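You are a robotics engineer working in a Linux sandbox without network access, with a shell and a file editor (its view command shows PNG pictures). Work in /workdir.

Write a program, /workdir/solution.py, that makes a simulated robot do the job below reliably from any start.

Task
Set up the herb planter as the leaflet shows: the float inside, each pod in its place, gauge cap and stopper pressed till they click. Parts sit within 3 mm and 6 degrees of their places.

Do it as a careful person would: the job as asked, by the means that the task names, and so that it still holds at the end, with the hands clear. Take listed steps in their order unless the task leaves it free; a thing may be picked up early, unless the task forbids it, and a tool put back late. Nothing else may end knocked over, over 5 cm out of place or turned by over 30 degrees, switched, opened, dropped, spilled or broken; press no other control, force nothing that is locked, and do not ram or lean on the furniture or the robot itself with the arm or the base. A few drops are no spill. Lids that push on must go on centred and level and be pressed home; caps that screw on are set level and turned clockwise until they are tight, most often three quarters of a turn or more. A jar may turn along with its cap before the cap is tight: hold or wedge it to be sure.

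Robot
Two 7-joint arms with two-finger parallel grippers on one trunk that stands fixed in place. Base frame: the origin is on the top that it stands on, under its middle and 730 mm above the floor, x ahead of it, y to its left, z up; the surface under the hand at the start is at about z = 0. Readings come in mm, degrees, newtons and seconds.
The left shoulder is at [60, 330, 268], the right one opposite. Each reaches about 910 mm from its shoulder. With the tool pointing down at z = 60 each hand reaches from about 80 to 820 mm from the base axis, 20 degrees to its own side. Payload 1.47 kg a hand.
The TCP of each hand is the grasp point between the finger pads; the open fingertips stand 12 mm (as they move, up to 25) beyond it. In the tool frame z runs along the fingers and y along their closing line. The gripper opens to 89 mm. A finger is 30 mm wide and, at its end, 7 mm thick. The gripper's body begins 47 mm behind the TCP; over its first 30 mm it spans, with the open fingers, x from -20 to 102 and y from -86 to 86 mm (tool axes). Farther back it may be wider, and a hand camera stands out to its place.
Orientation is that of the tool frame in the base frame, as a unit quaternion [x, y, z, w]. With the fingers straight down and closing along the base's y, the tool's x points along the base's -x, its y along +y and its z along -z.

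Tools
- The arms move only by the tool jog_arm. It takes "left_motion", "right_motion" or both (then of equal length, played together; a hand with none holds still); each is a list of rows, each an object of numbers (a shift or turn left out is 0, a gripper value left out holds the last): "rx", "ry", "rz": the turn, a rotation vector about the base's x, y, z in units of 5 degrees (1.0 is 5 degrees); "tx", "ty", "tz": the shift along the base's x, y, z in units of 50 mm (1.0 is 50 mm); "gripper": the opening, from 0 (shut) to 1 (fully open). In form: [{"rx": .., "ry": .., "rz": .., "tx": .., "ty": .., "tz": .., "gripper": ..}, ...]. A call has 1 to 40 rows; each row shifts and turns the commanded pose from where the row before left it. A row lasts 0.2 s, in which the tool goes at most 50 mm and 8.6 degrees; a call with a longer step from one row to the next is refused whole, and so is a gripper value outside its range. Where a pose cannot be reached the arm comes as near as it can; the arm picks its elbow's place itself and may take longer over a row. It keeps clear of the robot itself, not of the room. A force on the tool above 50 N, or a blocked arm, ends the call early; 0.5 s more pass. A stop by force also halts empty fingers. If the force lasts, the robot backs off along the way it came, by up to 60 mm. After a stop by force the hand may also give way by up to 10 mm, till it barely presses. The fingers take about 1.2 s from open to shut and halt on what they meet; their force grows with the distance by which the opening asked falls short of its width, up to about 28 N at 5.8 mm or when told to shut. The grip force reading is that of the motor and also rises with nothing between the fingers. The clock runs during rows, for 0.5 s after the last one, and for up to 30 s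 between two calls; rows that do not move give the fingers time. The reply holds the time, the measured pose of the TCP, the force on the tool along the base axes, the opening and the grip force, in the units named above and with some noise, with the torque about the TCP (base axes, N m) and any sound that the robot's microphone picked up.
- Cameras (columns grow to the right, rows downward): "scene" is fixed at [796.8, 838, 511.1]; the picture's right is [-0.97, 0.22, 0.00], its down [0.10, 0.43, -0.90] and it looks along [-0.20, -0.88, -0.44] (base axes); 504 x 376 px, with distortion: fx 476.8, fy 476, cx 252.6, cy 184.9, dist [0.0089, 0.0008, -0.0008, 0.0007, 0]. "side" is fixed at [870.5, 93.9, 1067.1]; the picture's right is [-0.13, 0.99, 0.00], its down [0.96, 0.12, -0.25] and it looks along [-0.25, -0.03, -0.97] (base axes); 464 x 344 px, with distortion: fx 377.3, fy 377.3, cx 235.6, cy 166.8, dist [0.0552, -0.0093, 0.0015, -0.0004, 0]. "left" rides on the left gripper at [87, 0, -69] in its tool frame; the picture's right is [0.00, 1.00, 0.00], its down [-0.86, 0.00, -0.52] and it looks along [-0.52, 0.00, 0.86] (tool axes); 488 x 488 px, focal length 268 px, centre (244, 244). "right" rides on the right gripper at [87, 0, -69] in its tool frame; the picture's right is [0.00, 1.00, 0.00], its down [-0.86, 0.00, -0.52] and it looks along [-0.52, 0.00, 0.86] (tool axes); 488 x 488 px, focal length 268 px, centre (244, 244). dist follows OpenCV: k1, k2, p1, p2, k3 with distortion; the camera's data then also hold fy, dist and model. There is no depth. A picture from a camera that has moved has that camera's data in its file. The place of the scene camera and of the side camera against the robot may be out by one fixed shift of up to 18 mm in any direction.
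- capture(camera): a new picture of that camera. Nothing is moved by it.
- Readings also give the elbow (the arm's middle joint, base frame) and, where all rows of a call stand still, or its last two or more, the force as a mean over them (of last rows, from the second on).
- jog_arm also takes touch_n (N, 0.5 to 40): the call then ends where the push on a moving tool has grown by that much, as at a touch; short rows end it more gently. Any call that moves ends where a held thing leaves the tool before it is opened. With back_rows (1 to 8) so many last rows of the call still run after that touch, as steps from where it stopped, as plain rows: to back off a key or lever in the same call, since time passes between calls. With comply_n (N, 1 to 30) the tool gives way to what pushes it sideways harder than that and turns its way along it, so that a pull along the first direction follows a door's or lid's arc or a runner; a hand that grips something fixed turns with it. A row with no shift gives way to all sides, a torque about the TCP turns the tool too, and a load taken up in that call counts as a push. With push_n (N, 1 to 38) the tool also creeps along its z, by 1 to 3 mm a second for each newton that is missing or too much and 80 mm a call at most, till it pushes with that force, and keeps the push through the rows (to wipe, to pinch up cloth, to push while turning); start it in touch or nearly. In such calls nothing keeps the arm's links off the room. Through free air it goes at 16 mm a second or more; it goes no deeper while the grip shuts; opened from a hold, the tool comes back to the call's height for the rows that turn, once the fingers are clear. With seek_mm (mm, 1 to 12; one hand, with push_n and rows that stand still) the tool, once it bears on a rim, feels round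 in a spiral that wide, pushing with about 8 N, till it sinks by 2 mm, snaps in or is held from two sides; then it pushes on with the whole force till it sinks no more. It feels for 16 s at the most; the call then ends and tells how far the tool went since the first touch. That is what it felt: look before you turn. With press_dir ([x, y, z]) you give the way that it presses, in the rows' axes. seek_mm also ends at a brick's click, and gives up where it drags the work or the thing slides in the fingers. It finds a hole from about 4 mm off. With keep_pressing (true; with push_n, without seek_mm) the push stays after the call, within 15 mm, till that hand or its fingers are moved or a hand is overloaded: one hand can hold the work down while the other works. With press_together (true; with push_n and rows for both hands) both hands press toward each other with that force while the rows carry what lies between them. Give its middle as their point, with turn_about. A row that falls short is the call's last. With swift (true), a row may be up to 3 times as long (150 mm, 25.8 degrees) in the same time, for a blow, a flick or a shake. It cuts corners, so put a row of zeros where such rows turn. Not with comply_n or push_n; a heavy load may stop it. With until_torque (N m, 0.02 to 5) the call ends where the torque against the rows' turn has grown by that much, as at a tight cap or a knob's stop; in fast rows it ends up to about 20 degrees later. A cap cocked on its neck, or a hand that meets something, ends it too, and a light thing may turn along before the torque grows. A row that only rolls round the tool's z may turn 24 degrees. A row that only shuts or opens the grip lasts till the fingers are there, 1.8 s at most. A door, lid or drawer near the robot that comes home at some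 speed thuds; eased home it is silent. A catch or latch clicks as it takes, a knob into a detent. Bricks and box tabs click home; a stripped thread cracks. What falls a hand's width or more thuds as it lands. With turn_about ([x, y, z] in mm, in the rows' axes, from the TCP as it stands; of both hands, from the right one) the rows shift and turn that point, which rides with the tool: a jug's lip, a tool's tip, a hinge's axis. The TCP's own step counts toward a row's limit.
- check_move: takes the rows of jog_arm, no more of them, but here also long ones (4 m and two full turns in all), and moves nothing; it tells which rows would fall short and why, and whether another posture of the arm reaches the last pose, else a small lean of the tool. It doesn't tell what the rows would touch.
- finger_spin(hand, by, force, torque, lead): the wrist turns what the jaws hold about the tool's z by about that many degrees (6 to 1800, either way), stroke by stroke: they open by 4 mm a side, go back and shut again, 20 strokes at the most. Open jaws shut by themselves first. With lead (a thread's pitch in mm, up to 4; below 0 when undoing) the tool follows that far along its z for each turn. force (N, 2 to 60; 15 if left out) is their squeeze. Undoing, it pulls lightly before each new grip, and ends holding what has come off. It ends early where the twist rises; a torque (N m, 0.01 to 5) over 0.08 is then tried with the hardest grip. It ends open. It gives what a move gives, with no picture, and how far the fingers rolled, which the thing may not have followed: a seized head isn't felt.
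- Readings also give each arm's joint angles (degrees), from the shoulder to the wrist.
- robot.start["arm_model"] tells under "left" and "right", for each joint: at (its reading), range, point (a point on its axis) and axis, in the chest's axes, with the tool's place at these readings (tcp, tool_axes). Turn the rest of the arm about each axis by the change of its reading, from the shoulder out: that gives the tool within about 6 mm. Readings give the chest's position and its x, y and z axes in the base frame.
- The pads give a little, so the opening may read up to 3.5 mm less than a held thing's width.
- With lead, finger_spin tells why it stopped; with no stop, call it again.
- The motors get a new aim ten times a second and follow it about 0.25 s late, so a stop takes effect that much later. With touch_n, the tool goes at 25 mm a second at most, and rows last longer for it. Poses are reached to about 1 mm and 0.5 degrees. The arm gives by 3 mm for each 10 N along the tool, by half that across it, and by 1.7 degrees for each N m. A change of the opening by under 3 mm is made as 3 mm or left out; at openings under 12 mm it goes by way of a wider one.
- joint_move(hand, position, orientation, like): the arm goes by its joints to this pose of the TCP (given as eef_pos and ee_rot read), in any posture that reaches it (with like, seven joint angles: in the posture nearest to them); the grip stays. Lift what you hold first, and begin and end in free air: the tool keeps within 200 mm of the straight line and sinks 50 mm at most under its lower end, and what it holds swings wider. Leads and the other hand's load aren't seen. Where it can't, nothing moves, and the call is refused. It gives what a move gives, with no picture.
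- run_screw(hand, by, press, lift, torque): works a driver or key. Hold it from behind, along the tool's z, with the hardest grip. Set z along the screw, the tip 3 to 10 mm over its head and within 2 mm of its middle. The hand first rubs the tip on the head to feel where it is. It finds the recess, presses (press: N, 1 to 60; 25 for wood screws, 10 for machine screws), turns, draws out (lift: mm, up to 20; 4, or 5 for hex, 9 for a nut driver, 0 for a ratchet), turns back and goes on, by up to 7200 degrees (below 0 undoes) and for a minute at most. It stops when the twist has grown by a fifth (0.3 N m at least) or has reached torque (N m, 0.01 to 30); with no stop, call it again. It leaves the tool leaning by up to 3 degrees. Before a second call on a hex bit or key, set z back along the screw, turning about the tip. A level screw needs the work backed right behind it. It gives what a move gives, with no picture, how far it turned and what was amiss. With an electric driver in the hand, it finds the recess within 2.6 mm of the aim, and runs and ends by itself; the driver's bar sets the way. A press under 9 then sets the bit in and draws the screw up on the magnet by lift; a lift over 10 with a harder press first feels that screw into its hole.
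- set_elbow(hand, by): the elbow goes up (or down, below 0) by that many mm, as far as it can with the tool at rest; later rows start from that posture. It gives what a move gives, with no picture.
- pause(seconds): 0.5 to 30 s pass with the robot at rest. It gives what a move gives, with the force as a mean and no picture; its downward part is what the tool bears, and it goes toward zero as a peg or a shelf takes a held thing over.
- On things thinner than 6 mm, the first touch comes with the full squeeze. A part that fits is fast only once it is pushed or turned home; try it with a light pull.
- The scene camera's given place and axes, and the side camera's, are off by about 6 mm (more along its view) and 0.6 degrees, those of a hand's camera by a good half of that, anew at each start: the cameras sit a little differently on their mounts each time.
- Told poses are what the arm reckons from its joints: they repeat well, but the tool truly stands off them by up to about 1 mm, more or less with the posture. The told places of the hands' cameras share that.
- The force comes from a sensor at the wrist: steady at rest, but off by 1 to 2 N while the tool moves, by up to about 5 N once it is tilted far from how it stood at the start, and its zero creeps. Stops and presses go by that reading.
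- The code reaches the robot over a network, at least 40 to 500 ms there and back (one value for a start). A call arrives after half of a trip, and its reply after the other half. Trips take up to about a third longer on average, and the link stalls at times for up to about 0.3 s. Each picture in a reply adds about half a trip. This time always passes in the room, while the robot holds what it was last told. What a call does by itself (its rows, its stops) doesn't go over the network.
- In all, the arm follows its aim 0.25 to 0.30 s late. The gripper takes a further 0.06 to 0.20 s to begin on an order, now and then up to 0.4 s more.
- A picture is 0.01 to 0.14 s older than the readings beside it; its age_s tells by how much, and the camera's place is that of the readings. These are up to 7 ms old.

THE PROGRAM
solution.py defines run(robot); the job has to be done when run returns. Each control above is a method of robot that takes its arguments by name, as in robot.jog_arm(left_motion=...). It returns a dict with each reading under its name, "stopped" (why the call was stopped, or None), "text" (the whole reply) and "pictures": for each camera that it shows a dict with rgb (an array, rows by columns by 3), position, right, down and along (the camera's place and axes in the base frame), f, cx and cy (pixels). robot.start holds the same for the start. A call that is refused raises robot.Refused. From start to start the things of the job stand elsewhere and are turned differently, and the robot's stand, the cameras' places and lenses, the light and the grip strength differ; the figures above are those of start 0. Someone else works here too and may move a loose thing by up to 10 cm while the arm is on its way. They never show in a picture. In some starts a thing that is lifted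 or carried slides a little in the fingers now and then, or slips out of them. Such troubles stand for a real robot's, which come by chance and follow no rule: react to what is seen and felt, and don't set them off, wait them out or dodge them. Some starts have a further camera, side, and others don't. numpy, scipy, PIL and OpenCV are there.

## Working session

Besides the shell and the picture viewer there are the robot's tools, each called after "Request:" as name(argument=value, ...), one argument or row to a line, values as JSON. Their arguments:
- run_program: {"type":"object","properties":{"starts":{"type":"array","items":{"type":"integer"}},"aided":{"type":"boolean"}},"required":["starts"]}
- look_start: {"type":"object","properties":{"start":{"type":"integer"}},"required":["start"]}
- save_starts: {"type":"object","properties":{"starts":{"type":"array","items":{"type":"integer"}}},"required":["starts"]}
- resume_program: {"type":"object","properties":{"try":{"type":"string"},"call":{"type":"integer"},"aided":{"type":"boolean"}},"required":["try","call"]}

Start 0 reads:
t: 0.0
left_eef_pos: [395.8, 318.4, 276.0]
left_ee_rot: [0.001, 1.0, 0.001, 0.001]
left_wrist_force: [0.0, 0.0, 0.0]
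left_ft_torque: [0.0, 0.0, 0.0]
left_gripper_width: 88.8
left_gripper_force: 0.1
left_joint angles: [74.7, -53.7, -50.6, 132.1, -38.6, 89.0, -140.3]
left_elbow: [42.0, 549.0, 468.0]
right_eef_pos: [446.5, -121.9, 267.4]
right_ee_rot: [0.001, 1.0, -0.003, -0.001]
right_wrist_force: [0.0, 0.0, 0.0]
right_ft_torque: [0.0, 0.0, 0.0]
right_gripper_width: 88.8
right_gripper_force: 0.1
right_joint angles: [41.1, -7.1, -12.0, 118.0, -1.8, 69.2, -150.1]
right_elbow: [77.9, -329.1, 564.8]
chest position: [0.0, -0.2, 268.0]
chest axes: [[1.0, -0.0002, 0.0], [0.0002, 1.0, 0.0], [0.0, 0.0, 1.0]]
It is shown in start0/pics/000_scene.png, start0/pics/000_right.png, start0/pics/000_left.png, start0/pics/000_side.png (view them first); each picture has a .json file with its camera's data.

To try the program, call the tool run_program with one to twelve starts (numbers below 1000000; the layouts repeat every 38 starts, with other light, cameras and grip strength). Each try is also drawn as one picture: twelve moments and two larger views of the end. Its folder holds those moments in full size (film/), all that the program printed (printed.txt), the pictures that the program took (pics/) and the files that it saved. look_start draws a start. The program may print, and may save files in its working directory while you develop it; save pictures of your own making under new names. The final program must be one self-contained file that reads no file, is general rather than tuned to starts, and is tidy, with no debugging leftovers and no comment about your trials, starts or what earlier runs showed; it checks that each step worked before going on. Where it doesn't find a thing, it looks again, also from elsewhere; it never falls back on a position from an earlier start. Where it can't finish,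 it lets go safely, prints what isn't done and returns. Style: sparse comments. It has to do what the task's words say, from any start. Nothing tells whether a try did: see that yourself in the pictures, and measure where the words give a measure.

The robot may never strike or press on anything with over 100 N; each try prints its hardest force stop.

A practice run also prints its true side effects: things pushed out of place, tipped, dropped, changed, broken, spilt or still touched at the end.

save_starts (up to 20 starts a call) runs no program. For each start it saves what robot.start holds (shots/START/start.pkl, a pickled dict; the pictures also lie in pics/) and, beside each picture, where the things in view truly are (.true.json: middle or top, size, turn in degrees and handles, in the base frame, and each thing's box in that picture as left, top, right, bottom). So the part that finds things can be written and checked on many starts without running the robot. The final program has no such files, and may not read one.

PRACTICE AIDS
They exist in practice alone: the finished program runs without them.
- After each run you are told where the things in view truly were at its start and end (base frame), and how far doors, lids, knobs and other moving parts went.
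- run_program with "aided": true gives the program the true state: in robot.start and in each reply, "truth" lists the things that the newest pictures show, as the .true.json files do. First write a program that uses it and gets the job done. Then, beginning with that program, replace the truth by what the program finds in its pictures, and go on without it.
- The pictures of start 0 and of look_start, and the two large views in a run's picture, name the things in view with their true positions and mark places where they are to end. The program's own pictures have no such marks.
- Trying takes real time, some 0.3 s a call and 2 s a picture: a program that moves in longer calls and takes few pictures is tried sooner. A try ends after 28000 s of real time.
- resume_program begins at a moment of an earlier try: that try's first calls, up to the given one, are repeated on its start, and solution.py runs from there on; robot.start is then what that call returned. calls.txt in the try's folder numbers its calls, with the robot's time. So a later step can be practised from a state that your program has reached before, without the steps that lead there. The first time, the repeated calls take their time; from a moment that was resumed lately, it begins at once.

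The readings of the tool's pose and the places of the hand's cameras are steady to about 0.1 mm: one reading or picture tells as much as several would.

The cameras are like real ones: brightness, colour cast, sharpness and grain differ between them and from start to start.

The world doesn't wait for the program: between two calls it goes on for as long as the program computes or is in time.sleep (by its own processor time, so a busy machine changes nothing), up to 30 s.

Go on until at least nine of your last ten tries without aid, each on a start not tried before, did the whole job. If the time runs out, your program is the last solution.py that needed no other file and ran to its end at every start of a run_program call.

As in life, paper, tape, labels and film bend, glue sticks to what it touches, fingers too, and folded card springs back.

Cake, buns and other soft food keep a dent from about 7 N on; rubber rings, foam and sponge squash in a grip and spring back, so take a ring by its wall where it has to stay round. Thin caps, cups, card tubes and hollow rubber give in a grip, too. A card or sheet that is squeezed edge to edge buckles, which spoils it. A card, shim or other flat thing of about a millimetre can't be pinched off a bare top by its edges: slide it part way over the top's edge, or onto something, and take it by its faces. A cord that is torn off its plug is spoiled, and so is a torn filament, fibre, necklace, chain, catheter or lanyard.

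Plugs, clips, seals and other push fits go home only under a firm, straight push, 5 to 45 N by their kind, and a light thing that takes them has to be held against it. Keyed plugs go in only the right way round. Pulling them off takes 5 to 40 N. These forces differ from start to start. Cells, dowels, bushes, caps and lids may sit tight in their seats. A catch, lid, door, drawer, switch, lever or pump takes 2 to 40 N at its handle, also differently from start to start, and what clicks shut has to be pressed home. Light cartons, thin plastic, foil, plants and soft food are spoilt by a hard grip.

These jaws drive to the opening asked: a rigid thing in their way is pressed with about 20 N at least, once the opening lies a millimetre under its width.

```bash
cd /workdir; ls -laR . | head -50; cat start0/pics/*.json; nproc; free -g; python3 -V; pip list 2>/dev/null
```

```text
.:
total 16
drwxr-xr-x  4 agent agent 4096 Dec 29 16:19 .
drwxr-xr-x 22 root  root  4096 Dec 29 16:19 ..
drwxr-xr-x  2 agent agent 4096 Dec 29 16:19 pics
drwxr-xr-x  3 agent agent 4096 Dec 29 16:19 start0

./pics:
total 8
drwxr-xr-x 2 agent agent 4096 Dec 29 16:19 .
drwxr-xr-x 4 agent agent 4096 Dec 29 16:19 ..

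./start0:
total 12
drwxr-xr-x 3 agent agent 4096 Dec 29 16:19 .
drwxr-xr-x 4 agent agent 4096 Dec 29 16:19 ..
drwxr-xr-x 2 agent agent 4096 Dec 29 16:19 pics

./start0/pics:
total 1308
drwxr-xr-x 2 agent agent   4096 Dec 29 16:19 .
drwxr-xr-x 3 agent agent   4096 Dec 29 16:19 ..
-rw-r--r-- 1 agent agent    192 Jan  1  1970 000_left.json
-rw-r--r-- 1 agent agent 311964 Jan  1  1970 000_left.png
-rw-r--r-- 1 agent agent    192 Jan  1  1970 000_right.json
-rw-r--r-- 1 agent agent 390968 Jan  1  1970 000_right.png
-rw-r--r-- 1 agent agent    273 Jan  1  1970 000_scene.json
-rw-r--r-- 1 agent agent 327457 Jan  1  1970 000_scene.png
-rw-r--r-- 1 agent agent    273 Jan  1  1970 000_side.json
-rw-r--r-- 1 agent agent 276692 Jan  1  1970 000_side.png
{"position": [309.9, 318.6, 344.7], "right": [0.0003, 1.0, 0.0003], "down": [0.8551, -0.0005, 0.5185], "along": [0.5185, 0.0001, -0.8551], "f": 268.3, "cx": 244.0, "cy": 244.0, "age_s": 0.133}{"position": [359.8, -121.2, 336.1], "right": [0.001, 1.0, -0.0054], "down": [0.8564, 0.002, 0.5163], "along": [0.5163, -0.0052, -0.8564], "f": 268.3, "cx": 244.0, "cy": 244.0, "age_s": 0.126}{"position": [796.8, 838.0, 511.1], "right": [-0.9749, 0.2228, 0.0], "down": [0.0975, 0.4264, -0.8993], "along": [-0.2004, -0.8767, -0.4374], "f": 476.8, "cx": 252.6, "cy": 184.9, "fy": 476.0, "dist": [0.0089, 0.0008, -0.0008, 0.0007, 0], "model": "radial", "age_s": 0.129}{"position": [870.5, 93.9, 1067.1], "right": [-0.1285, 0.9917, 0.0], "down": [0.9594, 0.1243, -0.2531], "along": [-0.251, -0.0325, -0.9674], "f": 377.3, "cx": 235.6, "cy": 166.8, "fy": 377.3, "dist": [0.0552, -0.0093, 0.0015, -0.0004, 0], "model": "radial", "age_s": 0.136}2
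               total        used        free      shared  buff/cache   available
Mem:               3           0           3           0           0           3
Swap:              0           0           0
Python 3.13.15
```

View /workdir/start0/pics/000_scene.png

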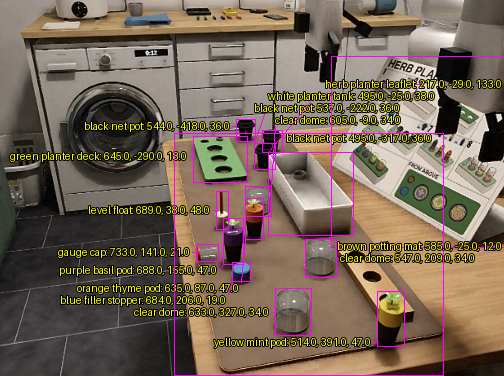

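View /workdir/start0/pics/000_right.png

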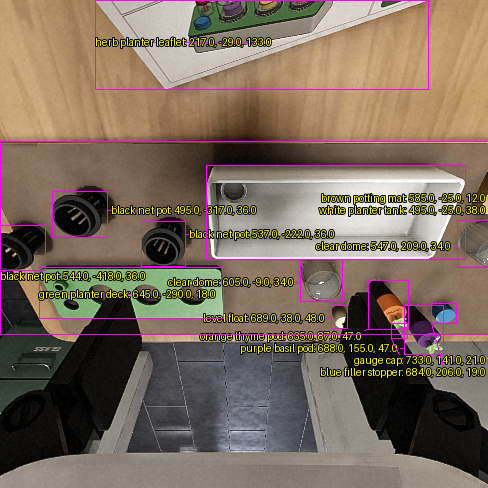

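View /workdir/start0/pics/000_left.png

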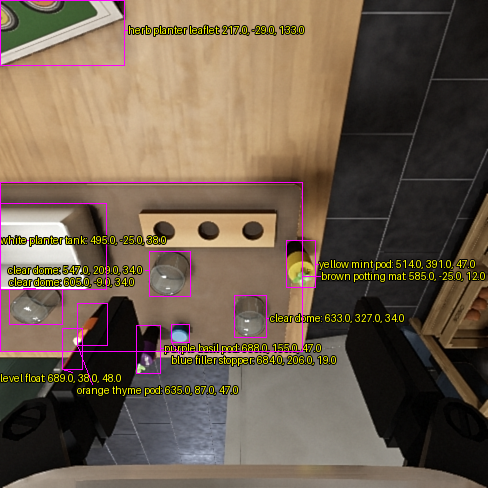

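View /workdir/start0/pics/000_side.png

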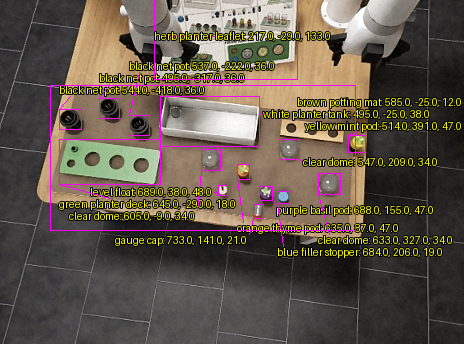

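Request:
save_starts(
  starts=[0,1,2,3,4,5,6,7,8,9,10,11,12,13,14,15,16,17,18,19],
)

```text
shots/0: start.pkl, pics/000_scene.true.json, pics/000_right.true.json, pics/000_left.true.json, pics/000_side.true.json
shots/1: start.pkl, pics/000_scene.true.json, pics/000_right.true.json, pics/000_left.true.json, pics/000_side.true.json
shots/2: start.pkl, pics/000_scene.true.json, pics/000_right.true.json, pics/000_left.true.json, pics/000_side.true.json
shots/3: start.pkl, pics/000_scene.true.json, pics/000_right.true.json, pics/000_left.true.json, pics/000_side.true.json
shots/4: start.pkl, pics/000_scene.true.json, pics/000_right.true.json, pics/000_left.true.json, pics/000_side.true.json
shots/5: start.pkl, pics/000_scene.true.json, pics/000_right.true.json, pics/000_left.true.json, pics/000_side.true.json
shots/6: start.pkl, pics/000_scene.true.json, pics/000_right.true.json, pics/000_left.true.json, pics/000_side.true.json
shots/7: start.pkl, pics/000_scene.true.json, pics/000_right.true.json, pics/000_left.true.json, pics/000_side.true.json
shots/8: start.pkl, pics/000_scene.true.json, pics/000_right.true.json, pics/000_left.true.json, pics/000_side.true.json
shots/9: start.pkl, pics/000_scene.true.json, pics/000_right.true.json, pics/000_left.true.json, pics/000_side.true.json
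shots/10: start.pkl, pics/000_scene.true.json, pics/000_right.true.json, pics/000_left.true.json, pics/000_side.true.json
shots/11: start.pkl, pics/000_scene.true.json, pics/000_right.true.json, pics/000_left.true.json, pics/000_side.true.json
shots/12: start.pkl, pics/000_scene.true.json, pics/000_right.true.json, pics/000_left.true.json, pics/000_side.true.json
shots/13: start.pkl, pics/000_scene.true.json, pics/000_right.true.json, pics/000_left.true.json, pics/000_side.true.json
shots/14: start.pkl, pics/000_scene.true.json, pics/000_right.true.json, pics/000_left.true.json, pics/000_side.true.json
shots/15: start.pkl, pics/000_scene.true.json, pics/000_right.true.json, pics/000_left.true.json, pics/000_side.true.json
shots/16: start.pkl, pics/000_scene.true.json, pics/000_right.true.json, pics/000_left.true.json, pics/000_side.true.json
shots/17: start.pkl, pics/000_scene.true.json, pics/000_right.true.json, pics/000_left.true.json, pics/000_side.true.json
shots/18: start.pkl, pics/000_scene.true.json, pics/000_right.true.json, pics/000_left.true.json, pics/000_side.true.json
shots/19: start.pkl, pics/000_scene.true.json, pics/000_right.true.json, pics/000_left.true.json, pics/000_side.true.json
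```

```bash
cd /workdir; ls -R shots | head -40; python3 -c "
import cv2,numpy,scipy,PIL;print(cv2.__version__,numpy.__version__,scipy.__version__,PIL.__version__)"; python3 -c "import torch" ; python3 -c "import sklearn"; python3 -c "import matplotlib"; which gcc g++ cc
```

```text
shots:
0
1
10
11
12
13
14
15
16
17
18
19
2
3
4
5
6
7
8
9

shots/0:
pics
start.pkl

shots/0/pics:
000_left.json
000_left.png
000_left.true.json
000_right.json
000_right.png
000_right.true.json
000_scene.json
000_scene.png
000_scene.true.json
000_side.json
000_side.png
000_side.true.json

4.12.0 2.3.5 1.16.1 12.3.0Traceback (most recent call last):
  File "<string>", line 1, in <module>
    import torch
ModuleNotFoundError: No module named 'torch'
Traceback (most recent call last):
  File "<string>", line 1, in <module>
    import sklearn
ModuleNotFoundError: No module named 'sklearn'
Traceback (most recent call last):
  File "<string>", line 1, in <module>
    import matplotlib
ModuleNotFoundError: No module named 'matplotlib'
which: no gcc in (/usr/local/sbin:/usr/local/bin:/usr/sbin:/usr/bin:/sbin:/bin)
which: no g++ in (/usr/local/sbin:/usr/local/bin:/usr/sbin:/usr/bin:/sbin:/bin)
which: no cc in (/usr/local/sbin:/usr/local/bin:/usr/sbin:/usr/bin:/sbin:/bin)
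```

Request:
save_starts(
  starts=[20,21,22,23,24,25,26,27,28,29,30,31,32,33,34,35,36,37],
)

```text
shots/20: start.pkl, pics/000_scene.true.json, pics/000_right.true.json, pics/000_left.true.json, pics/000_side.true.json
shots/21: start.pkl, pics/000_scene.true.json, pics/000_right.true.json, pics/000_left.true.json, pics/000_side.true.json
shots/22: start.pkl, pics/000_scene.true.json, pics/000_right.true.json, pics/000_left.true.json, pics/000_side.true.json
shots/23: start.pkl, pics/000_scene.true.json, pics/000_right.true.json, pics/000_left.true.json, pics/000_side.true.json
shots/24: start.pkl, pics/000_scene.true.json, pics/000_right.true.json, pics/000_left.true.json, pics/000_side.true.json
shots/25: start.pkl, pics/000_scene.true.json, pics/000_right.true.json, pics/000_left.true.json, pics/000_side.true.json
shots/26: start.pkl, pics/000_scene.true.json, pics/000_right.true.json, pics/000_left.true.json, pics/000_side.true.json
shots/27: start.pkl, pics/000_scene.true.json, pics/000_right.true.json, pics/000_left.true.json, pics/000_side.true.json
shots/28: start.pkl, pics/000_scene.true.json, pics/000_right.true.json, pics/000_left.true.json, pics/000_side.true.json
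shots/29: start.pkl, pics/000_scene.true.json, pics/000_right.true.json, pics/000_left.true.json, pics/000_side.true.json
shots/30: start.pkl, pics/000_scene.true.json, pics/000_right.true.json, pics/000_left.true.json, pics/000_side.true.json
shots/31: start.pkl, pics/000_scene.true.json, pics/000_right.true.json, pics/000_left.true.json, pics/000_side.true.json
shots/32: start.pkl, pics/000_scene.true.json, pics/000_right.true.json, pics/000_left.true.json, pics/000_side.true.json
shots/33: start.pkl, pics/000_scene.true.json, pics/000_right.true.json, pics/000_left.true.json, pics/000_side.true.json
shots/34: start.pkl, pics/000_scene.true.json, pics/000_right.true.json, pics/000_left.true.json, pics/000_side.true.json
shots/35: start.pkl, pics/000_scene.true.json, pics/000_right.true.json, pics/000_left.true.json, pics/000_side.true.json
shots/36: start.pkl, pics/000_scene.true.json, pics/000_right.true.json, pics/000_left.true.json, pics/000_side.true.json
shots/37: start.pkl, pics/000_scene.true.json, pics/000_right.true.json, pics/000_left.true.json, pics/000_side.true.json
```

```bash
cd /workdir; cat shots/0/pics/000_side.true.json; echo; python3 -c "
import pickle
s=pickle.load(open('shots/0/start.pkl','rb'))
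for k,v in s.items():
    if k=='pictures':
        for c,p in v.items(): print(c,{a:(b.shape if a=='rgb' else b) for a,b in p.items()})
    else: print(k,':',v)
"
mkdir -p tmp; python3 -c "
import cv2
for n in ['scene','side','left','right']:
    im=cv2.imread(f'shots/0/pics/000_{n}.png'); cv2.imwrite(f'tmp/{n}.png',cv2.resize(im,None,fx=3,fy=3,interpolation=cv2.INTER_CUBIC))
"
```

```text
{"time_s": 0.0, "things": [{"name": "level float", "centre": [689.0, 38.0, 48.0], "size": [24.0, 24.0, 80.0], "yaw": -155.0, "tilt": 0, "foot_top_z": [8.0, 88.0], "box": [218, 185, 227, 195]}, {"name": "green planter deck", "centre": [645.0, -290.0, 18.0], "size": [270.0, 100.0, 20.0], "yaw": 90.0, "tilt": 0, "foot_top_z": [8.0, 28.0], "box": [59, 139, 160, 184]}, {"name": "black net pot", "centre": [544.0, -418.0, 36.0], "size": [54.0, 54.0, 55.0], "yaw": -39.0, "tilt": 0, "foot_top_z": [8.0, 63.0], "box": [59, 109, 81, 129]}, {"name": "purple basil pod", "centre": [688.0, 155.0, 47.0], "size": [33.0, 33.0, 78.0], "yaw": 174.0, "tilt": 0, "foot_top_z": [8.0, 86.0], "box": [259, 186, 272, 200]}, {"name": "clear dome", "centre": [605.0, -9.0, 34.0], "size": [51.0, 51.0, 51.0], "yaw": 114.0, "tilt": 0, "foot_top_z": [8.0, 59.0], "box": [201, 149, 220, 170]}, {"name": "black net pot", "centre": [495.0, -317.0, 36.0], "size": [54.0, 54.0, 55.0], "yaw": 90.0, "tilt": 0, "foot_top_z": [8.0, 63.0], "box": [99, 98, 119, 118]}, {"name": "yellow mint pod", "centre": [514.0, 391.0, 47.0], "size": [33.0, 33.0, 78.0], "yaw": 173.0, "tilt": 0, "foot_top_z": [8.0, 86.0], "box": [348, 135, 365, 152]}, {"name": "clear dome", "centre": [547.0, 209.0, 34.0], "size": [51.0, 51.0, 51.0], "yaw": -13.0, "tilt": 0, "foot_top_z": [8.0, 59.0], "box": [279, 139, 299, 159]}, {"name": "black net pot", "centre":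 [537.0, -222.0, 36.0], "size": [54.0, 54.0, 55.0], "yaw": 169.0, "tilt": 0, "foot_top_z": [8.0, 63.0], "box": [129, 115, 149, 135]}, {"name": "orange thyme pod", "centre": [635.0, 87.0, 47.0], "size": [33.0, 33.0, 78.0], "yaw": -60.0, "tilt": 0, "foot_top_z": [8.0, 86.0], "box": [237, 164, 249, 179]}, {"name": "clear dome", "centre": [633.0, 327.0, 34.0], "size": [51.0, 51.0, 51.0], "yaw": -97.0, "tilt": 0, "foot_top_z": [8.0, 59.0], "box": [318, 173, 340, 194]}, {"name": "gauge cap", "centre": [733.0, 141.0, 21.0], "size": [26.0, 26.0, 34.0], "yaw": -1.0, "tilt": 90, "foot_top_z": [8.0, 34.0], "box": [253, 204, 263, 218]}, {"name": "blue filler stopper", "centre": [684.0, 206.0, 19.0], "size": [30.0, 30.0, 21.0], "yaw": -83.0, "tilt": 0, "foot_top_z": [8.0, 29.0], "box": [277, 191, 289, 203]}, {"name": "white planter tank", "centre": [495.0, -25.0, 38.0], "size": [270.0, 100.0, 60.0], "yaw": 90.0, "tilt": 0, "foot_top_z": [8.0, 68.0], "box": [160, 96, 259, 146]}, {"name": "herb planter leaflet", "centre": [217.0, -29.0, 133.0], "size": [420.0, 193.0, 265.0], "yaw": 106.0, "tilt": 0, "foot_top_z": [0.0, 265.0], "box": [154, -11, 297, 79]}, {"name": "brown potting mat", "centre": [585.0, -25.0, 12.0], "size": [840.0, 330.0, 24.0], "yaw": 90.0, "tilt": 0, "foot_top_z": [0.0, 24.0], "box": [50, 85, 355, 230]}]}
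stopped : None
text : t: 0.0
left_eef_pos: [395.8, 318.4, 276.0]
left_ee_rot: [0.001, 1.0, 0.001, 0.001]
left_wrist_force: [0.0, 0.0, 0.0]
left_ft_torque: [0.0, 0.0, 0.0]
left_gripper_width: 88.8
left_gripper_force: 0.1
left_joint angles: [74.7, -53.7, -50.6, 132.1, -38.6, 89.0, -140.3]
left_elbow: [42.0, 549.0, 468.0]
right_eef_pos: [446.5, -121.9, 267.4]
right_ee_rot: [0.001, 1.0, -0.003, -0.001]
right_wrist_force: [0.0, 0.0, 0.0]
right_ft_torque: [0.0, 0.0, 0.0]
right_gripper_width: 88.8
right_gripper_force: 0.1
right_joint angles: [41.1, -7.1, -12.0, 118.0, -1.8, 69.2, -150.1]
right_elbow: [77.9, -329.1, 564.8]
chest position: [0.0, -0.2, 268.0]
chest axes: [[1.0, -0.0002, 0.0], [0.0002, 1.0, 0.0], [0.0, 0.0, 1.0]]
t : 0.0
left_eef_pos : [395.8, 318.4, 276.0]
left_ee_rot : [0.001, 1.0, 0.001, 0.001]
left_wrist_force : [0.0, 0.0, 0.0]
left_ft_torque : [0.0, 0.0, 0.0]
left_gripper_width : 88.8
left_gripper_force : 0.1
left_joint angles : [74.7, -53.7, -50.6, 132.1, -38.6, 89.0, -140.3]
left_elbow : [42.0, 549.0, 468.0]
right_eef_pos : [446.5, -121.9, 267.4]
right_ee_rot : [0.001, 1.0, -0.003, -0.001]
right_wrist_force : [0.0, 0.0, 0.0]
right_ft_torque : [0.0, 0.0, 0.0]
right_gripper_width : 88.8
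right_gripper_force : 0.1
right_joint angles : [41.1, -7.1, -12.0, 118.0, -1.8, 69.2, -150.1]
right_elbow : [77.9, -329.1, 564.8]
chest position : [0.0, -0.2, 268.0]
chest axes : [[1.0, -0.0002, 0.0], [0.0002, 1.0, 0.0], [0.0, 0.0, 1.0]]
scene {'position': array([796.8, 838. , 511.1]), 'right': array([-0.9749,  0.2228,  0.    ]), 'down': array([ 0.0975,  0.4264, -0.8993]), 'along': array([-0.2004, -0.8767, -0.4374]), 'f': 476.8, 'cx': 252.6, 'cy': 184.9, 'fy': 476.0, 'dist': array([ 0.0089,  0.0008, -0.0008,  0.0007,  0.    ]), 'model': 'radial', 'age_s': 0.129, 'rgb': (376, 504, 3)}
right {'position': array([ 359.8, -121.2,  336.1]), 'right': array([ 0.001 ,  1.    , -0.0054]), 'down': array([0.8564, 0.002 , 0.5163]), 'along': array([ 0.5163, -0.0052, -0.8564]), 'f': 268.3, 'cx': 244.0, 'cy': 244.0, 'age_s': 0.126, 'rgb': (488, 488, 3)}
left {'position': array([309.9, 318.6, 344.7]), 'right': array([3.e-04, 1.e+00, 3.e-04]), 'down': array([ 8.551e-01, -5.000e-04,  5.185e-01]), 'along': array([ 5.185e-01,  1.000e-04, -8.551e-01]), 'f': 268.3, 'cx': 244.0, 'cy': 244.0, 'age_s': 0.133, 'rgb': (488, 488, 3)}
side {'position': array([ 870.5,   93.9, 1067.1]), 'right': array([-0.1285,  0.9917,  0.    ]), 'down': array([ 0.9594,  0.1243, -0.2531]), 'along': array([-0.251 , -0.0325, -0.9674]), 'f': 377.3, 'cx': 235.6, 'cy': 166.8, 'fy': 377.3, 'dist': array([ 0.0552, -0.0093,  0.0015, -0.0004,  0.    ]), 'model': 'radial', 'age_s': 0.136, 'rgb': (344, 464, 3)}
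arm_model : {'left': {'at': [74.73, -53.71, -50.58, 132.13, -38.61, 89.01, -140.28], 'range': [[-175.0, 175.0], [-116.0, 118.0], [-175.0, 175.0], [-3.0, 181.0], [-175.0, 175.0], [-95.0, 178.0], [-175.0, 175.0]], 'point': [[60.0, 330.0, 0.0], [60.0, 330.0, 0.0], [-2.2, 557.8, 173.5], [42.1, 549.5, 200.3], [337.0, 366.8, 255.0], [337.0, 366.8, 255.0], [395.5, 318.3, 158.0]], 'axis': [[0.0, 0.0, -1.0], [0.9647, 0.2633, 0.0], [0.2122, -0.7776, -0.5919], [0.4922, 0.6083, -0.6227], [-0.7685, 0.6397, 0.0175], [0.6398, 0.7685, 0.0016], [-0.0009, -0.0013, 1.0]], 'slides': [False, False, False, False, False, False, False], 'tcp': [395.7, 318.5, 8.2], 'tool_axes': [[-1.0, 0.0009, -0.0009], [0.0009, 1.0, 0.0013], [0.0009, 0.0013, -1.0]]}, 'right': {'at': [41.09, -7.13, -12.01, 118.02, -1.77, 69.17, -150.1], 'range': [[-175.0, 175.0], [-116.0, 118.0], [-175.0, 175.0], [-3.0, 181.0], [-175.0, 175.0], [-95.0, 178.0], [-175.0, 175.0]], 'point': [[60.0, -330.0, 0.0], [60.0, -330.0, 0.0], [32.6, -353.9, 290.8], [78.2, -328.6, 297.1], [381.0, -158.1, 246.5], [381.0, -158.1, 246.5], [446.8, -120.8, 149.2]], 'axis': [[0.0, 0.0, 1.0], [-0.6572, 0.7537, 0.0], [-0.0935, -0.0815, 0.9923], [-0.4872, 0.8729, 0.0258], [0.8104, 0.4629, -0.359], [-0.497, 0.8678, -0.003], [-0.0017, -0.0044, -1.0]], 'slides': [False, False, False, False, False, False, False], 'tcp': [446.5, -121.5, -0.6], 'tool_axes': [[-1.0, 0.0018, 0.0017], [0.0018, 1.0, -0.0044], [-0.0017, -0.0044, -1.0]]}}
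```

View /workdir/tmp/scene.png

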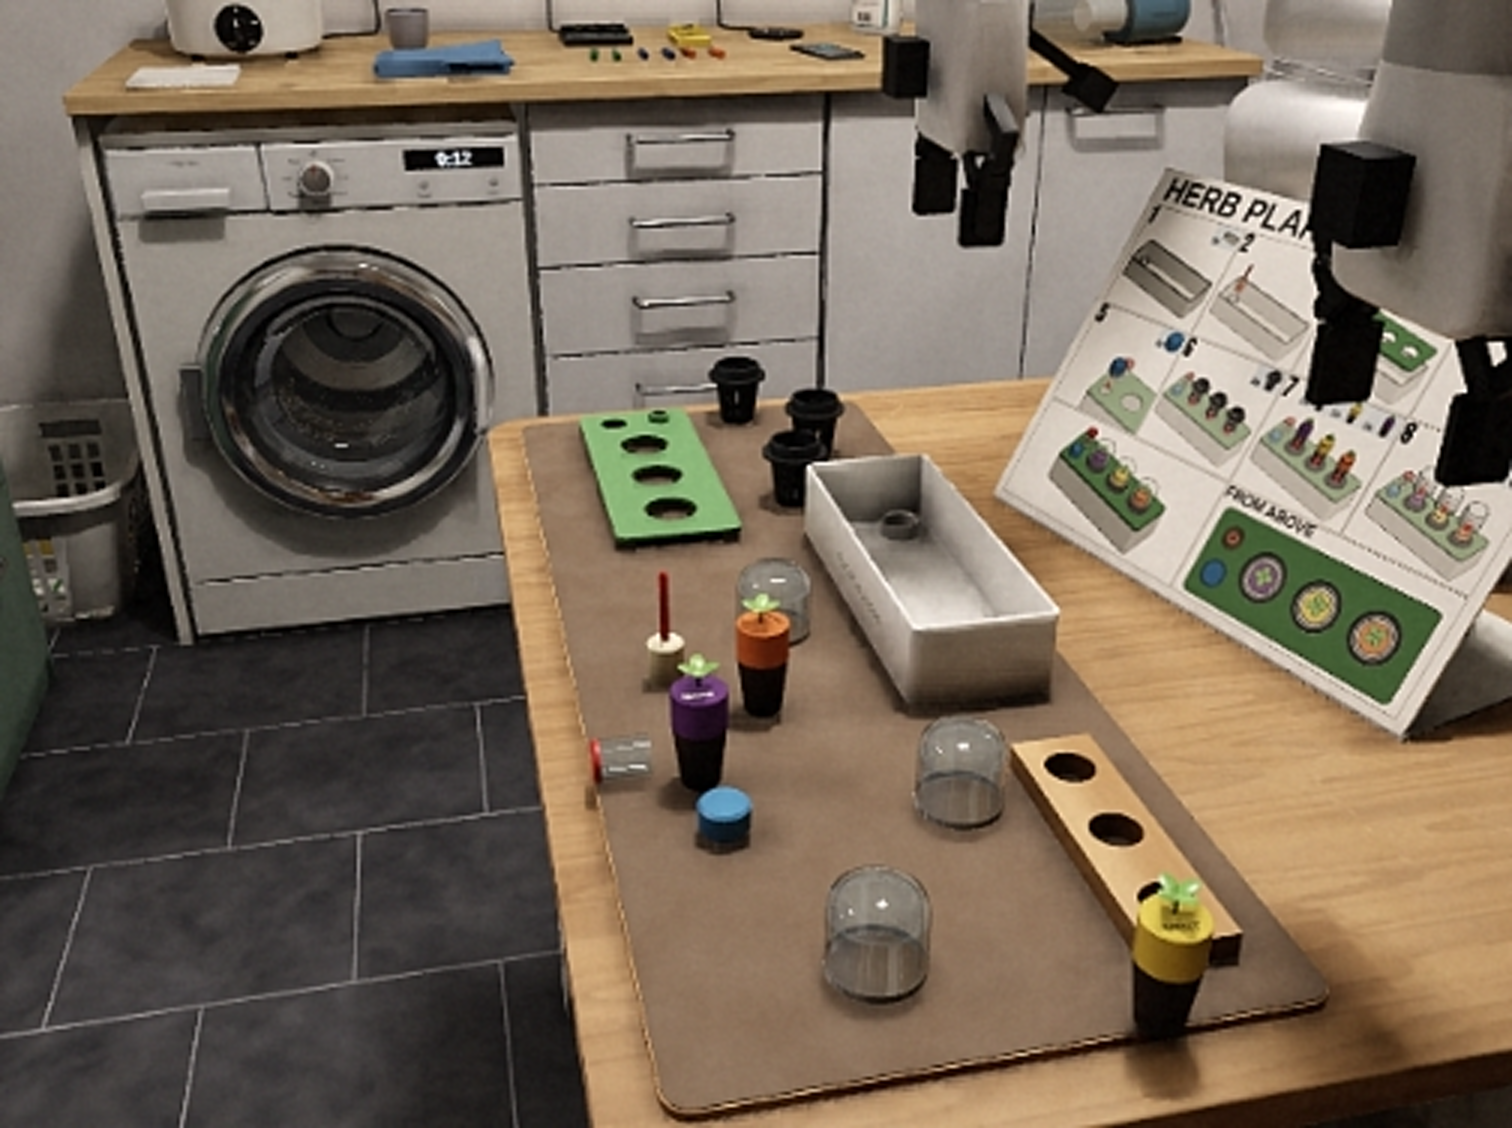

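View /workdir/tmp/side.png

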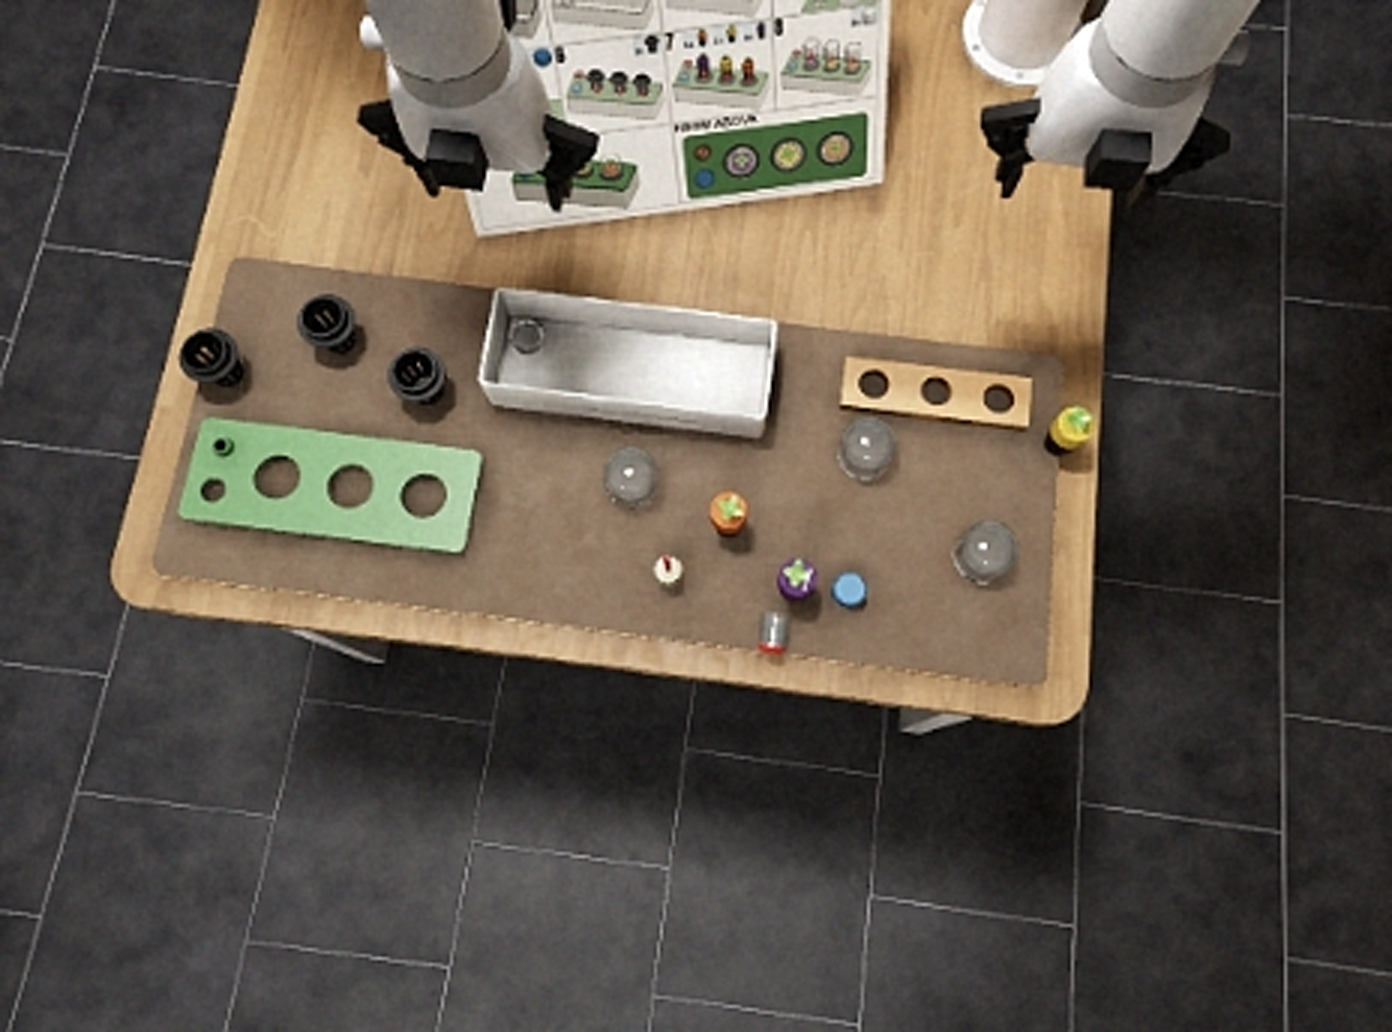

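```bash
cd /workdir; cat > tmp/tab.py <<'E'
import json,glob,collections,pickle
T={}
for s in range(38):
    d={}
    for f in glob.glob(f'shots/{s}/pics/*.true.json'):
        for t in json.load(open(f))['things']:
            d[(t['name'],tuple(t['centre']))]=t
    T[s]=list(d.values())
names=sorted({t['name'] for s in T for t in T[s]})
print(names)
for n in names:
    if 'pot' in n and 'net' in n or 'dome' in n or 'pod' in n: continue
    print(n)
    for s in T:
        for t in T[s]:
            if t['name']==n: print('  ',s,[int(x) for x in t['centre']],[int(x) for x in t['size']],int(t['yaw']),t['tilt'],{k:v for k,v in t.items() if k not in('name','centre','size','yaw','tilt','box','foot_top_z')} or '')
pickle.dump(T,open('tmp/T.pkl','wb'))
E
python3 tmp/tab.py
```

```text
['black net pot', 'blue filler stopper', 'brown potting mat', 'clear dome', 'gauge cap', 'green planter deck', 'herb planter leaflet', 'level float', 'orange thyme pod', 'purple basil pod', 'white planter tank', 'yellow mint pod']
blue filler stopper
   0 [684, 206, 19] [30, 30, 21] -83 0 
   1 [710, -4, 19] [30, 30, 21] -1 0 
   2 [734, 88, 19] [30, 30, 21] -109 0 
   3 [689, -125, 19] [30, 30, 21] 90 0 
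   4 [719, 88, 19] [30, 30, 21] -11 0 
   5 [730, 120, 19] [30, 30, 21] 102 0 
   6 [740, -226, 19] [30, 30, 21] 38 0 
   7 [692, -13, 19] [30, 30, 21] 107 0 
   8 [667, 163, 19] [30, 30, 21] 127 0 
   9 [682, 211, 19] [30, 30, 21] 4 0 
   10 [707, -81, 19] [30, 30, 21] -86 0 
   11 [652, -56, 19] [30, 30, 21] -177 0 
   12 [550, 271, 19] [30, 30, 21] 61 0 
   13 [739, -171, 19] [30, 30, 21] -16 0 
   14 [717, 126, 19] [30, 30, 21] -31 0 
   15 [683, 335, 19] [30, 30, 21] 40 0 
   16 [651, -18, 19] [30, 30, 21] 81 0 
   17 [640, -172, 19] [30, 30, 21] -148 0 
   18 [690, 218, 19] [30, 30, 21] -143 0 
   19 [736, -25, 19] [30, 30, 21] 94 0 
   20 [739, 14, 19] [30, 30, 21] 47 0 
   21 [542, 288, 19] [30, 30, 21] -22 0 
   22 [701, 353, 19] [30, 30, 21] -156 0 
   23 [667, 132, 19] [30, 30, 21] -33 0 
   24 [735, -9, 19] [30, 30, 21] -159 0 
   25 [720, -74, 19] [30, 30, 21] 147 0 
   26 [713, 167, 19] [30, 30, 21] -167 0 
   27 [681, 297, 19] [30, 30, 21] -109 0 
   28 [719, 74, 19] [30, 30, 21] 43 0 
   29 [665, 49, 19] [30, 30, 21] -49 0 
   30 [731, -105, 19] [30, 30, 21] 5 0 
   31 [728, 289, 19] [30, 30, 21] -65 0 
   32 [723, -17, 19] [30, 30, 21] 21 0 
   33 [684, 137, 19] [30, 30, 21] -139 0 
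   34 [507, 327, 19] [30, 30, 21] 136 0 
   35 [673, 106, 19] [30, 30, 21] 124 0 
   36 [659, 39, 19] [30, 30, 21] 121 0 
   37 [690, 217, 19] [30, 30, 21] 9 0 
brown potting mat
   0 [585, -25, 12] [840, 330, 24] 90 0 
   1 [585, -25, 12] [840, 330, 24] 90 0 
   2 [585, -25, 12] [840, 330, 24] 90 0 
   3 [535, 25, 12] [840, 330, 24] 90 0 
   4 [585, 25, 12] [840, 330, 24] 90 0 
   5 [585, 75, 12] [840, 330, 24] 90 0 
   6 [585, -25, 12] [840, 330, 24] 90 0 
   7 [585, -25, 12] [840, 330, 24] 90 0 
   8 [585, -25, 12] [840, 330, 24] 90 0 
   9 [585, -25, 12] [840, 330, 24] 90 0 
   10 [585, -25, 12] [840, 330, 24] 90 0 
   11 [535, -75, 12] [840, 330, 24] 90 0 
   12 [585, -25, 12] [840, 330, 24] 90 0 
   13 [585, -25, 12] [840, 330, 24] 90 0 
   14 [585, 75, 12] [840, 330, 24] 90 0 
   15 [535, 25, 12] [840, 330, 24] 90 0 
   16 [585, 75, 12] [840, 330, 24] 90 0 
   17 [535, -75, 12] [840, 330, 24] 90 0 
   18 [585, -25, 12] [840, 330, 24] 90 0 
   19 [585, -75, 12] [840, 330, 24] 90 0 
   20 [585, -25, 12] [840, 330, 24] 90 0 
   21 [585, -25, 12] [840, 330, 24] 90 0 
   22 [585, 25, 12] [840, 330, 24] 90 0 
   23 [585, 75, 12] [840, 330, 24] 90 0 
   24 [585, -25, 12] [840, 330, 24] 90 0 
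   25 [585, -75, 12] [840, 330, 24] 90 0 
   26 [585, -25, 12] [840, 330, 24] 90 0 
   27 [585, 75, 12] [840, 330, 24] 90 0 
   28 [585, 75, 12] [840, 330, 24] 90 0 
   29 [585, -25, 12] [840, 330, 24] 90 0 
   30 [585, 75, 12] [840, 330, 24] 90 0 
   31 [585, -25, 12] [840, 330, 24] 90 0 
   32 [585, -25, 12] [840, 330, 24] 90 0 
   33 [585, -25, 12] [840, 330, 24] 90 0 
   34 [535, 25, 12] [840, 330, 24] 90 0 
   35 [535, 25, 12] [840, 330, 24] 90 0 
   36 [585, -25, 12] [840, 330, 24] 90 0 
   37 [585, -25, 12] [840, 330, 24] 90 0 
gauge cap
   0 [733, 141, 21] [26, 26, 34] -1 90 
   1 [717, 130, 21] [26, 26, 34] -66 90 
   2 [714, 25, 21] [26, 26, 34] -115 90 
   3 [686, 194, 21] [26, 26, 34] 99 90 
   4 [712, 168, 21] [26, 26, 34] -114 90 
   5 [668, 177, 21] [26, 26, 34] -112 90 
   6 [726, 48, 21] [26, 26, 34] 100 90 
   7 [711, 257, 21] [26, 26, 34] 82 90 
   8 [740, -28, 21] [26, 26, 34] 118 90 
   9 [738, -120, 21] [26, 26, 34] -74 90 
   10 [725, -13, 21] [26, 26, 34] 65 90 
   11 [611, 66, 21] [26, 26, 34] -141 90 
   12 [691, 69, 21] [26, 26, 34] -92 90 
   13 [736, -50, 21] [26, 26, 34] 37 90 
   14 [654, 119, 21] [26, 26, 34] 77 90 
   15 [688, 102, 21] [26, 26, 34] 178 90 
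   16 [712, 349, 21] [26, 26, 34] -78 90 
   17 [678, -243, 21] [26, 26, 34] -159 90 
   18 [655, 4, 21] [26, 26, 34] 171 90 
   19 [686, -144, 21] [26, 26, 34] -10 90 
   20 [710, 251, 21] [26, 26, 34] -175 90 
   21 [714, -117, 21] [26, 26, 34] -50 90 
   22 [692, 99, 21] [26, 26, 34] 148 90 
   23 [708, 218, 21] [26, 26, 34] 13 90 
   24 [725, 234, 21] [26, 26, 34] 24 90 
   25 [708, -130, 21] [26, 26, 34] -10 90 
   26 [651, -33, 21] [26, 26, 34] 94 90 
   27 [738, -126, 21] [26, 26, 34] -86 90 
   28 [724, 203, 21] [26, 26, 34] -122 90 
   29 [718, 31, 21] [26, 26, 34] -18 90 
   30 [733, 325, 21] [26, 26, 34] 159 90 
   31 [706, 194, 21] [26, 26, 34] 172 90 
   32 [677, 125, 21] [26, 26, 34] -2 90 
   33 [727, 191, 21] [26, 26, 34] 153 90 
   34 [675, 5, 21] [26, 26, 34] 103 90 
   35 [615, 47, 21] [26, 26, 34] -106 90 
   36 [711, 123, 21] [26, 26, 34] 23 90 
   37 [707, 290, 21] [26, 26, 34] 103 90 
green planter deck
   0 [645, -290, 18] [270, 100, 20] 90 0 
   1 [645, -290, 18] [270, 100, 20] 90 0 
   2 [664, -287, 18] [270, 100, 20] 104 0 
   3 [595, -240, 18] [270, 100, 20] 90 0 
   4 [645, -240, 18] [270, 100, 20] 90 0 
   5 [645, -190, 18] [270, 100, 20] 90 0 
   6 [645, -290, 18] [270, 100, 20] 90 0 
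   7 [649, -325, 18] [270, 100, 20] -91 0 
   8 [645, -290, 18] [270, 100, 20] 90 0 
   9 [670, -323, 18] [270, 100, 20] 103 0 
   10 [659, -269, 18] [270, 100, 20] 108 0 
   11 [595, -340, 18] [270, 100, 20] 90 0 
   12 [645, -290, 18] [270, 100, 20] 90 0 
   13 [645, -290, 18] [270, 100, 20] 90 0 
   14 [663, -217, 18] [270, 100, 20] -89 0 
   15 [595, -240, 18] [270, 100, 20] 90 0 
   16 [634, -190, 18] [270, 100, 20] -81 0 
   17 [595, -340, 18] [270, 100, 20] 90 0 
   18 [645, -290, 18] [270, 100, 20] 90 0 
   19 [666, -382, 18] [270, 100, 20] -99 0 
   20 [645, -290, 18] [270, 100, 20] 90 0 
   21 [629, -328, 18] [270, 100, 20] -76 0 
   22 [645, -240, 18] [270, 100, 20] 90 0 
   23 [645, -190, 18] [270, 100, 20] 90 0 
   24 [645, -290, 18] [270, 100, 20] 90 0 
   25 [672, -346, 18] [270, 100, 20] 90 0 
   26 [645, -290, 18] [270, 100, 20] 90 0 
   27 [645, -190, 18] [270, 100, 20] 90 0 
   28 [645, -190, 18] [270, 100, 20] 90 0 
   29 [645, -290, 18] [270, 100, 20] 90 0 
   30 [645, -190, 18] [270, 100, 20] 90 0 
   31 [645, -290, 18] [270, 100, 20] 90 0 
   32 [664, -295, 18] [270, 100, 20] 101 0 
   33 [645, -290, 18] [270, 100, 20] 90 0 
   34 [614, -222, 18] [270, 100, 20] 76 0 
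   35 [595, -240, 18] [270, 100, 20] 90 0 
   36 [610, -329, 18] [270, 100, 20] -91 0 
   37 [665, -313, 18] [270, 100, 20] 85 0 
herb planter leaflet
   0 [217, -29, 133] [420, 193, 265] 106 0 
   2 [236, -98, 133] [420, 193, 265] 92 0 
   3 [226, -17, 133] [420, 193, 265] 95 0 
   4 [269, -25, 133] [420, 193, 265] 86 0 
   5 [229, -22, 133] [420, 193, 265] 103 0 
   6 [216, -65, 133] [420, 193, 265] 86 0 
   7 [243, -116, 133] [420, 193, 265] 89 0 
   8 [255, -90, 133] [420, 193, 265] 81 0 
   9 [262, -42, 133] [420, 193, 265] 80 0 
   10 [253, -56, 133] [420, 193, 265] 85 0 
   11 [229, -158, 133] [420, 193, 265] 91 0 
   12 [228, -44, 133] [420, 193, 265] 92 0 
   13 [276, -125, 133] [420, 193, 265] 84 0 
   14 [238, 44, 133] [420, 193, 265] 106 0 
   15 [224, -62, 133] [420, 193, 265] 97 0 
   16 [227, 15, 133] [420, 193, 265] 75 0 
   17 [237, -144, 133] [420, 193, 265] 91 0 
   18 [234, -95, 133] [420, 193, 265] 92 0 
   19 [229, -168, 133] [420, 193, 265] 92 0 
   20 [226, -53, 133] [420, 193, 265] 95 0 
   21 [268, -100, 133] [420, 193, 265] 88 0 
   22 [282, 8, 133] [420, 193, 265] 91 0 
   23 [227, -16, 133] [420, 193, 265] 97 0 
   24 [248, -114, 133] [420, 193, 265] 87 0 
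   25 [268, -159, 133] [420, 193, 265] 89 0 
   26 [222, -86, 133] [420, 193, 265] 88 0 
   27 [241, -2, 133] [420, 193, 265] 78 0 
   28 [230, -23, 133] [420, 193, 265] 75 0 
   29 [234, -102, 133] [420, 193, 265] 89 0 
   30 [245, -53, 133] [420, 193, 265] 81 0 
   31 [246, -120, 133] [420, 193, 265] 92 0 
   32 [217, -39, 133] [420, 193, 265] 92 0 
   33 [254, -92, 133] [420, 193, 265] 93 0 
   34 [235, -93, 133] [420, 193, 265] 88 0 
   35 [209, -33, 133] [420, 193, 265] 98 0 
   36 [277, -108, 133] [420, 193, 265] 83 0 
   37 [225, -114, 133] [420, 193, 265] 88 0 
level float
   0 [689, 38, 48] [24, 24, 80] -155 0 
   1 [707, -70, 48] [24, 24, 80] 44 0 
   2 [443, -187, 48] [24, 24, 80] 12 0 
   3 [621, 126, 48] [24, 24, 80] 23 0 
   4 [720, 6, 48] [24, 24, 80] -101 0 
   5 [665, 29, 48] [24, 24, 80] 25 0 
   6 [723, 200, 48] [24, 24, 80] -166 0 
   7 [692, 101, 48] [24, 24, 80] -52 0 
   8 [703, -90, 48] [24, 24, 80] -95 0 
   9 [659, -105, 48] [24, 24, 80] 86 0 
   10 [734, 81, 48] [24, 24, 80] -72 0 
   11 [688, -299, 48] [24, 24, 80] 87 0 
   12 [724, -171, 48] [24, 24, 80] -155 0 
   13 [682, -47, 48] [24, 24, 80] -53 0 
   14 [662, 27, 48] [24, 24, 80] -22 0 
   15 [686, 25, 48] [24, 24, 80] 126 0 
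   16 [709, 85, 48] [24, 24, 80] -34 0 
   17 [689, 105, 48] [24, 24, 80] 32 0 
   18 [681, 97, 48] [24, 24, 80] -65 0 
   19 [708, 72, 48] [24, 24, 80] 9 0 
   20 [728, 86, 48] [24, 24, 80] 139 0 
   21 [656, -89, 48] [24, 24, 80] 92 0 
   22 [721, 166, 48] [24, 24, 80] 55 0 
   23 [685, -27, 48] [24, 24, 80] 162 0 
   24 [664, 48, 48] [24, 24, 80] 166 0 
   25 [680, 113, 48] [24, 24, 80] -43 0 
   26 [663, 19, 48] [24, 24, 80] 105 0 
   27 [729, -57, 48] [24, 24, 80] -140 0 
   28 [721, 3, 48] [24, 24, 80] -46 0 
   29 [664, -81, 48] [24, 24, 80] -41 0 
   30 [737, -59, 48] [24, 24, 80] -79 0 
   31 [730, -211, 48] [24, 24, 80] -148 0 
   32 [657, -30, 48] [24, 24, 80] -26 0 
   33 [686, -19, 48] [24, 24, 80] 163 0 
   34 [670, 52, 48] [24, 24, 80] 108 0 
   35 [609, 158, 48] [24, 24, 80] -125 0 
   36 [691, -197, 48] [24, 24, 80] -53 0 
   37 [727, -25, 48] [24, 24, 80] 176 0 
white planter tank
   0 [495, -25, 38] [270, 100, 60] 90 0 
   1 [495, -25, 38] [270, 100, 60] 90 0 
   2 [495, -25, 38] [270, 100, 60] 90 0 
   3 [445, 25, 38] [270, 100, 60] 90 0 
   4 [495, 25, 38] [270, 100, 60] 90 0 
   5 [495, 75, 38] [270, 100, 60] 90 0 
   6 [495, -25, 38] [270, 100, 60] 90 0 
   7 [495, -25, 38] [270, 100, 60] 90 0 
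   8 [495, -25, 38] [270, 100, 60] 90 0 
   9 [495, -25, 38] [270, 100, 60] 90 0 
   10 [495, -25, 38] [270, 100, 60] 90 0 
   11 [445, -75, 38] [270, 100, 60] 90 0 
   12 [495, -25, 38] [270, 100, 60] 90 0 
   13 [495, -25, 38] [270, 100, 60] 90 0 
   14 [495, 75, 38] [270, 100, 60] 90 0 
   15 [445, 25, 38] [270, 100, 60] 90 0 
   16 [495, 75, 38] [270, 100, 60] 90 0 
   17 [445, -75, 38] [270, 100, 60] 90 0 
   18 [495, -25, 38] [270, 100, 60] 90 0 
   19 [495, -75, 38] [270, 100, 60] 90 0 
   20 [495, -25, 38] [270, 100, 60] 90 0 
   21 [495, -25, 38] [270, 100, 60] 90 0 
   22 [495, 25, 38] [270, 100, 60] 90 0 
   23 [495, 75, 38] [270, 100, 60] 90 0 
   24 [495, -25, 38] [270, 100, 60] 90 0 
   25 [495, -75, 38] [270, 100, 60] 90 0 
   26 [495, -25, 38] [270, 100, 60] 90 0 
   27 [495, 75, 38] [270, 100, 60] 90 0 
   28 [495, 75, 38] [270, 100, 60] 90 0 
   29 [495, -25, 38] [270, 100, 60] 90 0 
   30 [495, 75, 38] [270, 100, 60] 90 0 
   31 [495, -25, 38] [270, 100, 60] 90 0 
   32 [495, -25, 38] [270, 100, 60] 90 0 
   33 [495, -25, 38] [270, 100, 60] 90 0 
   34 [445, 25, 38] [270, 100, 60] 90 0 
   35 [445, 25, 38] [270, 100, 60] 90 0 
   36 [495, -25, 38] [270, 100, 60] 90 0 
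   37 [495, -25, 38] [270, 100, 60] 90 0 
```

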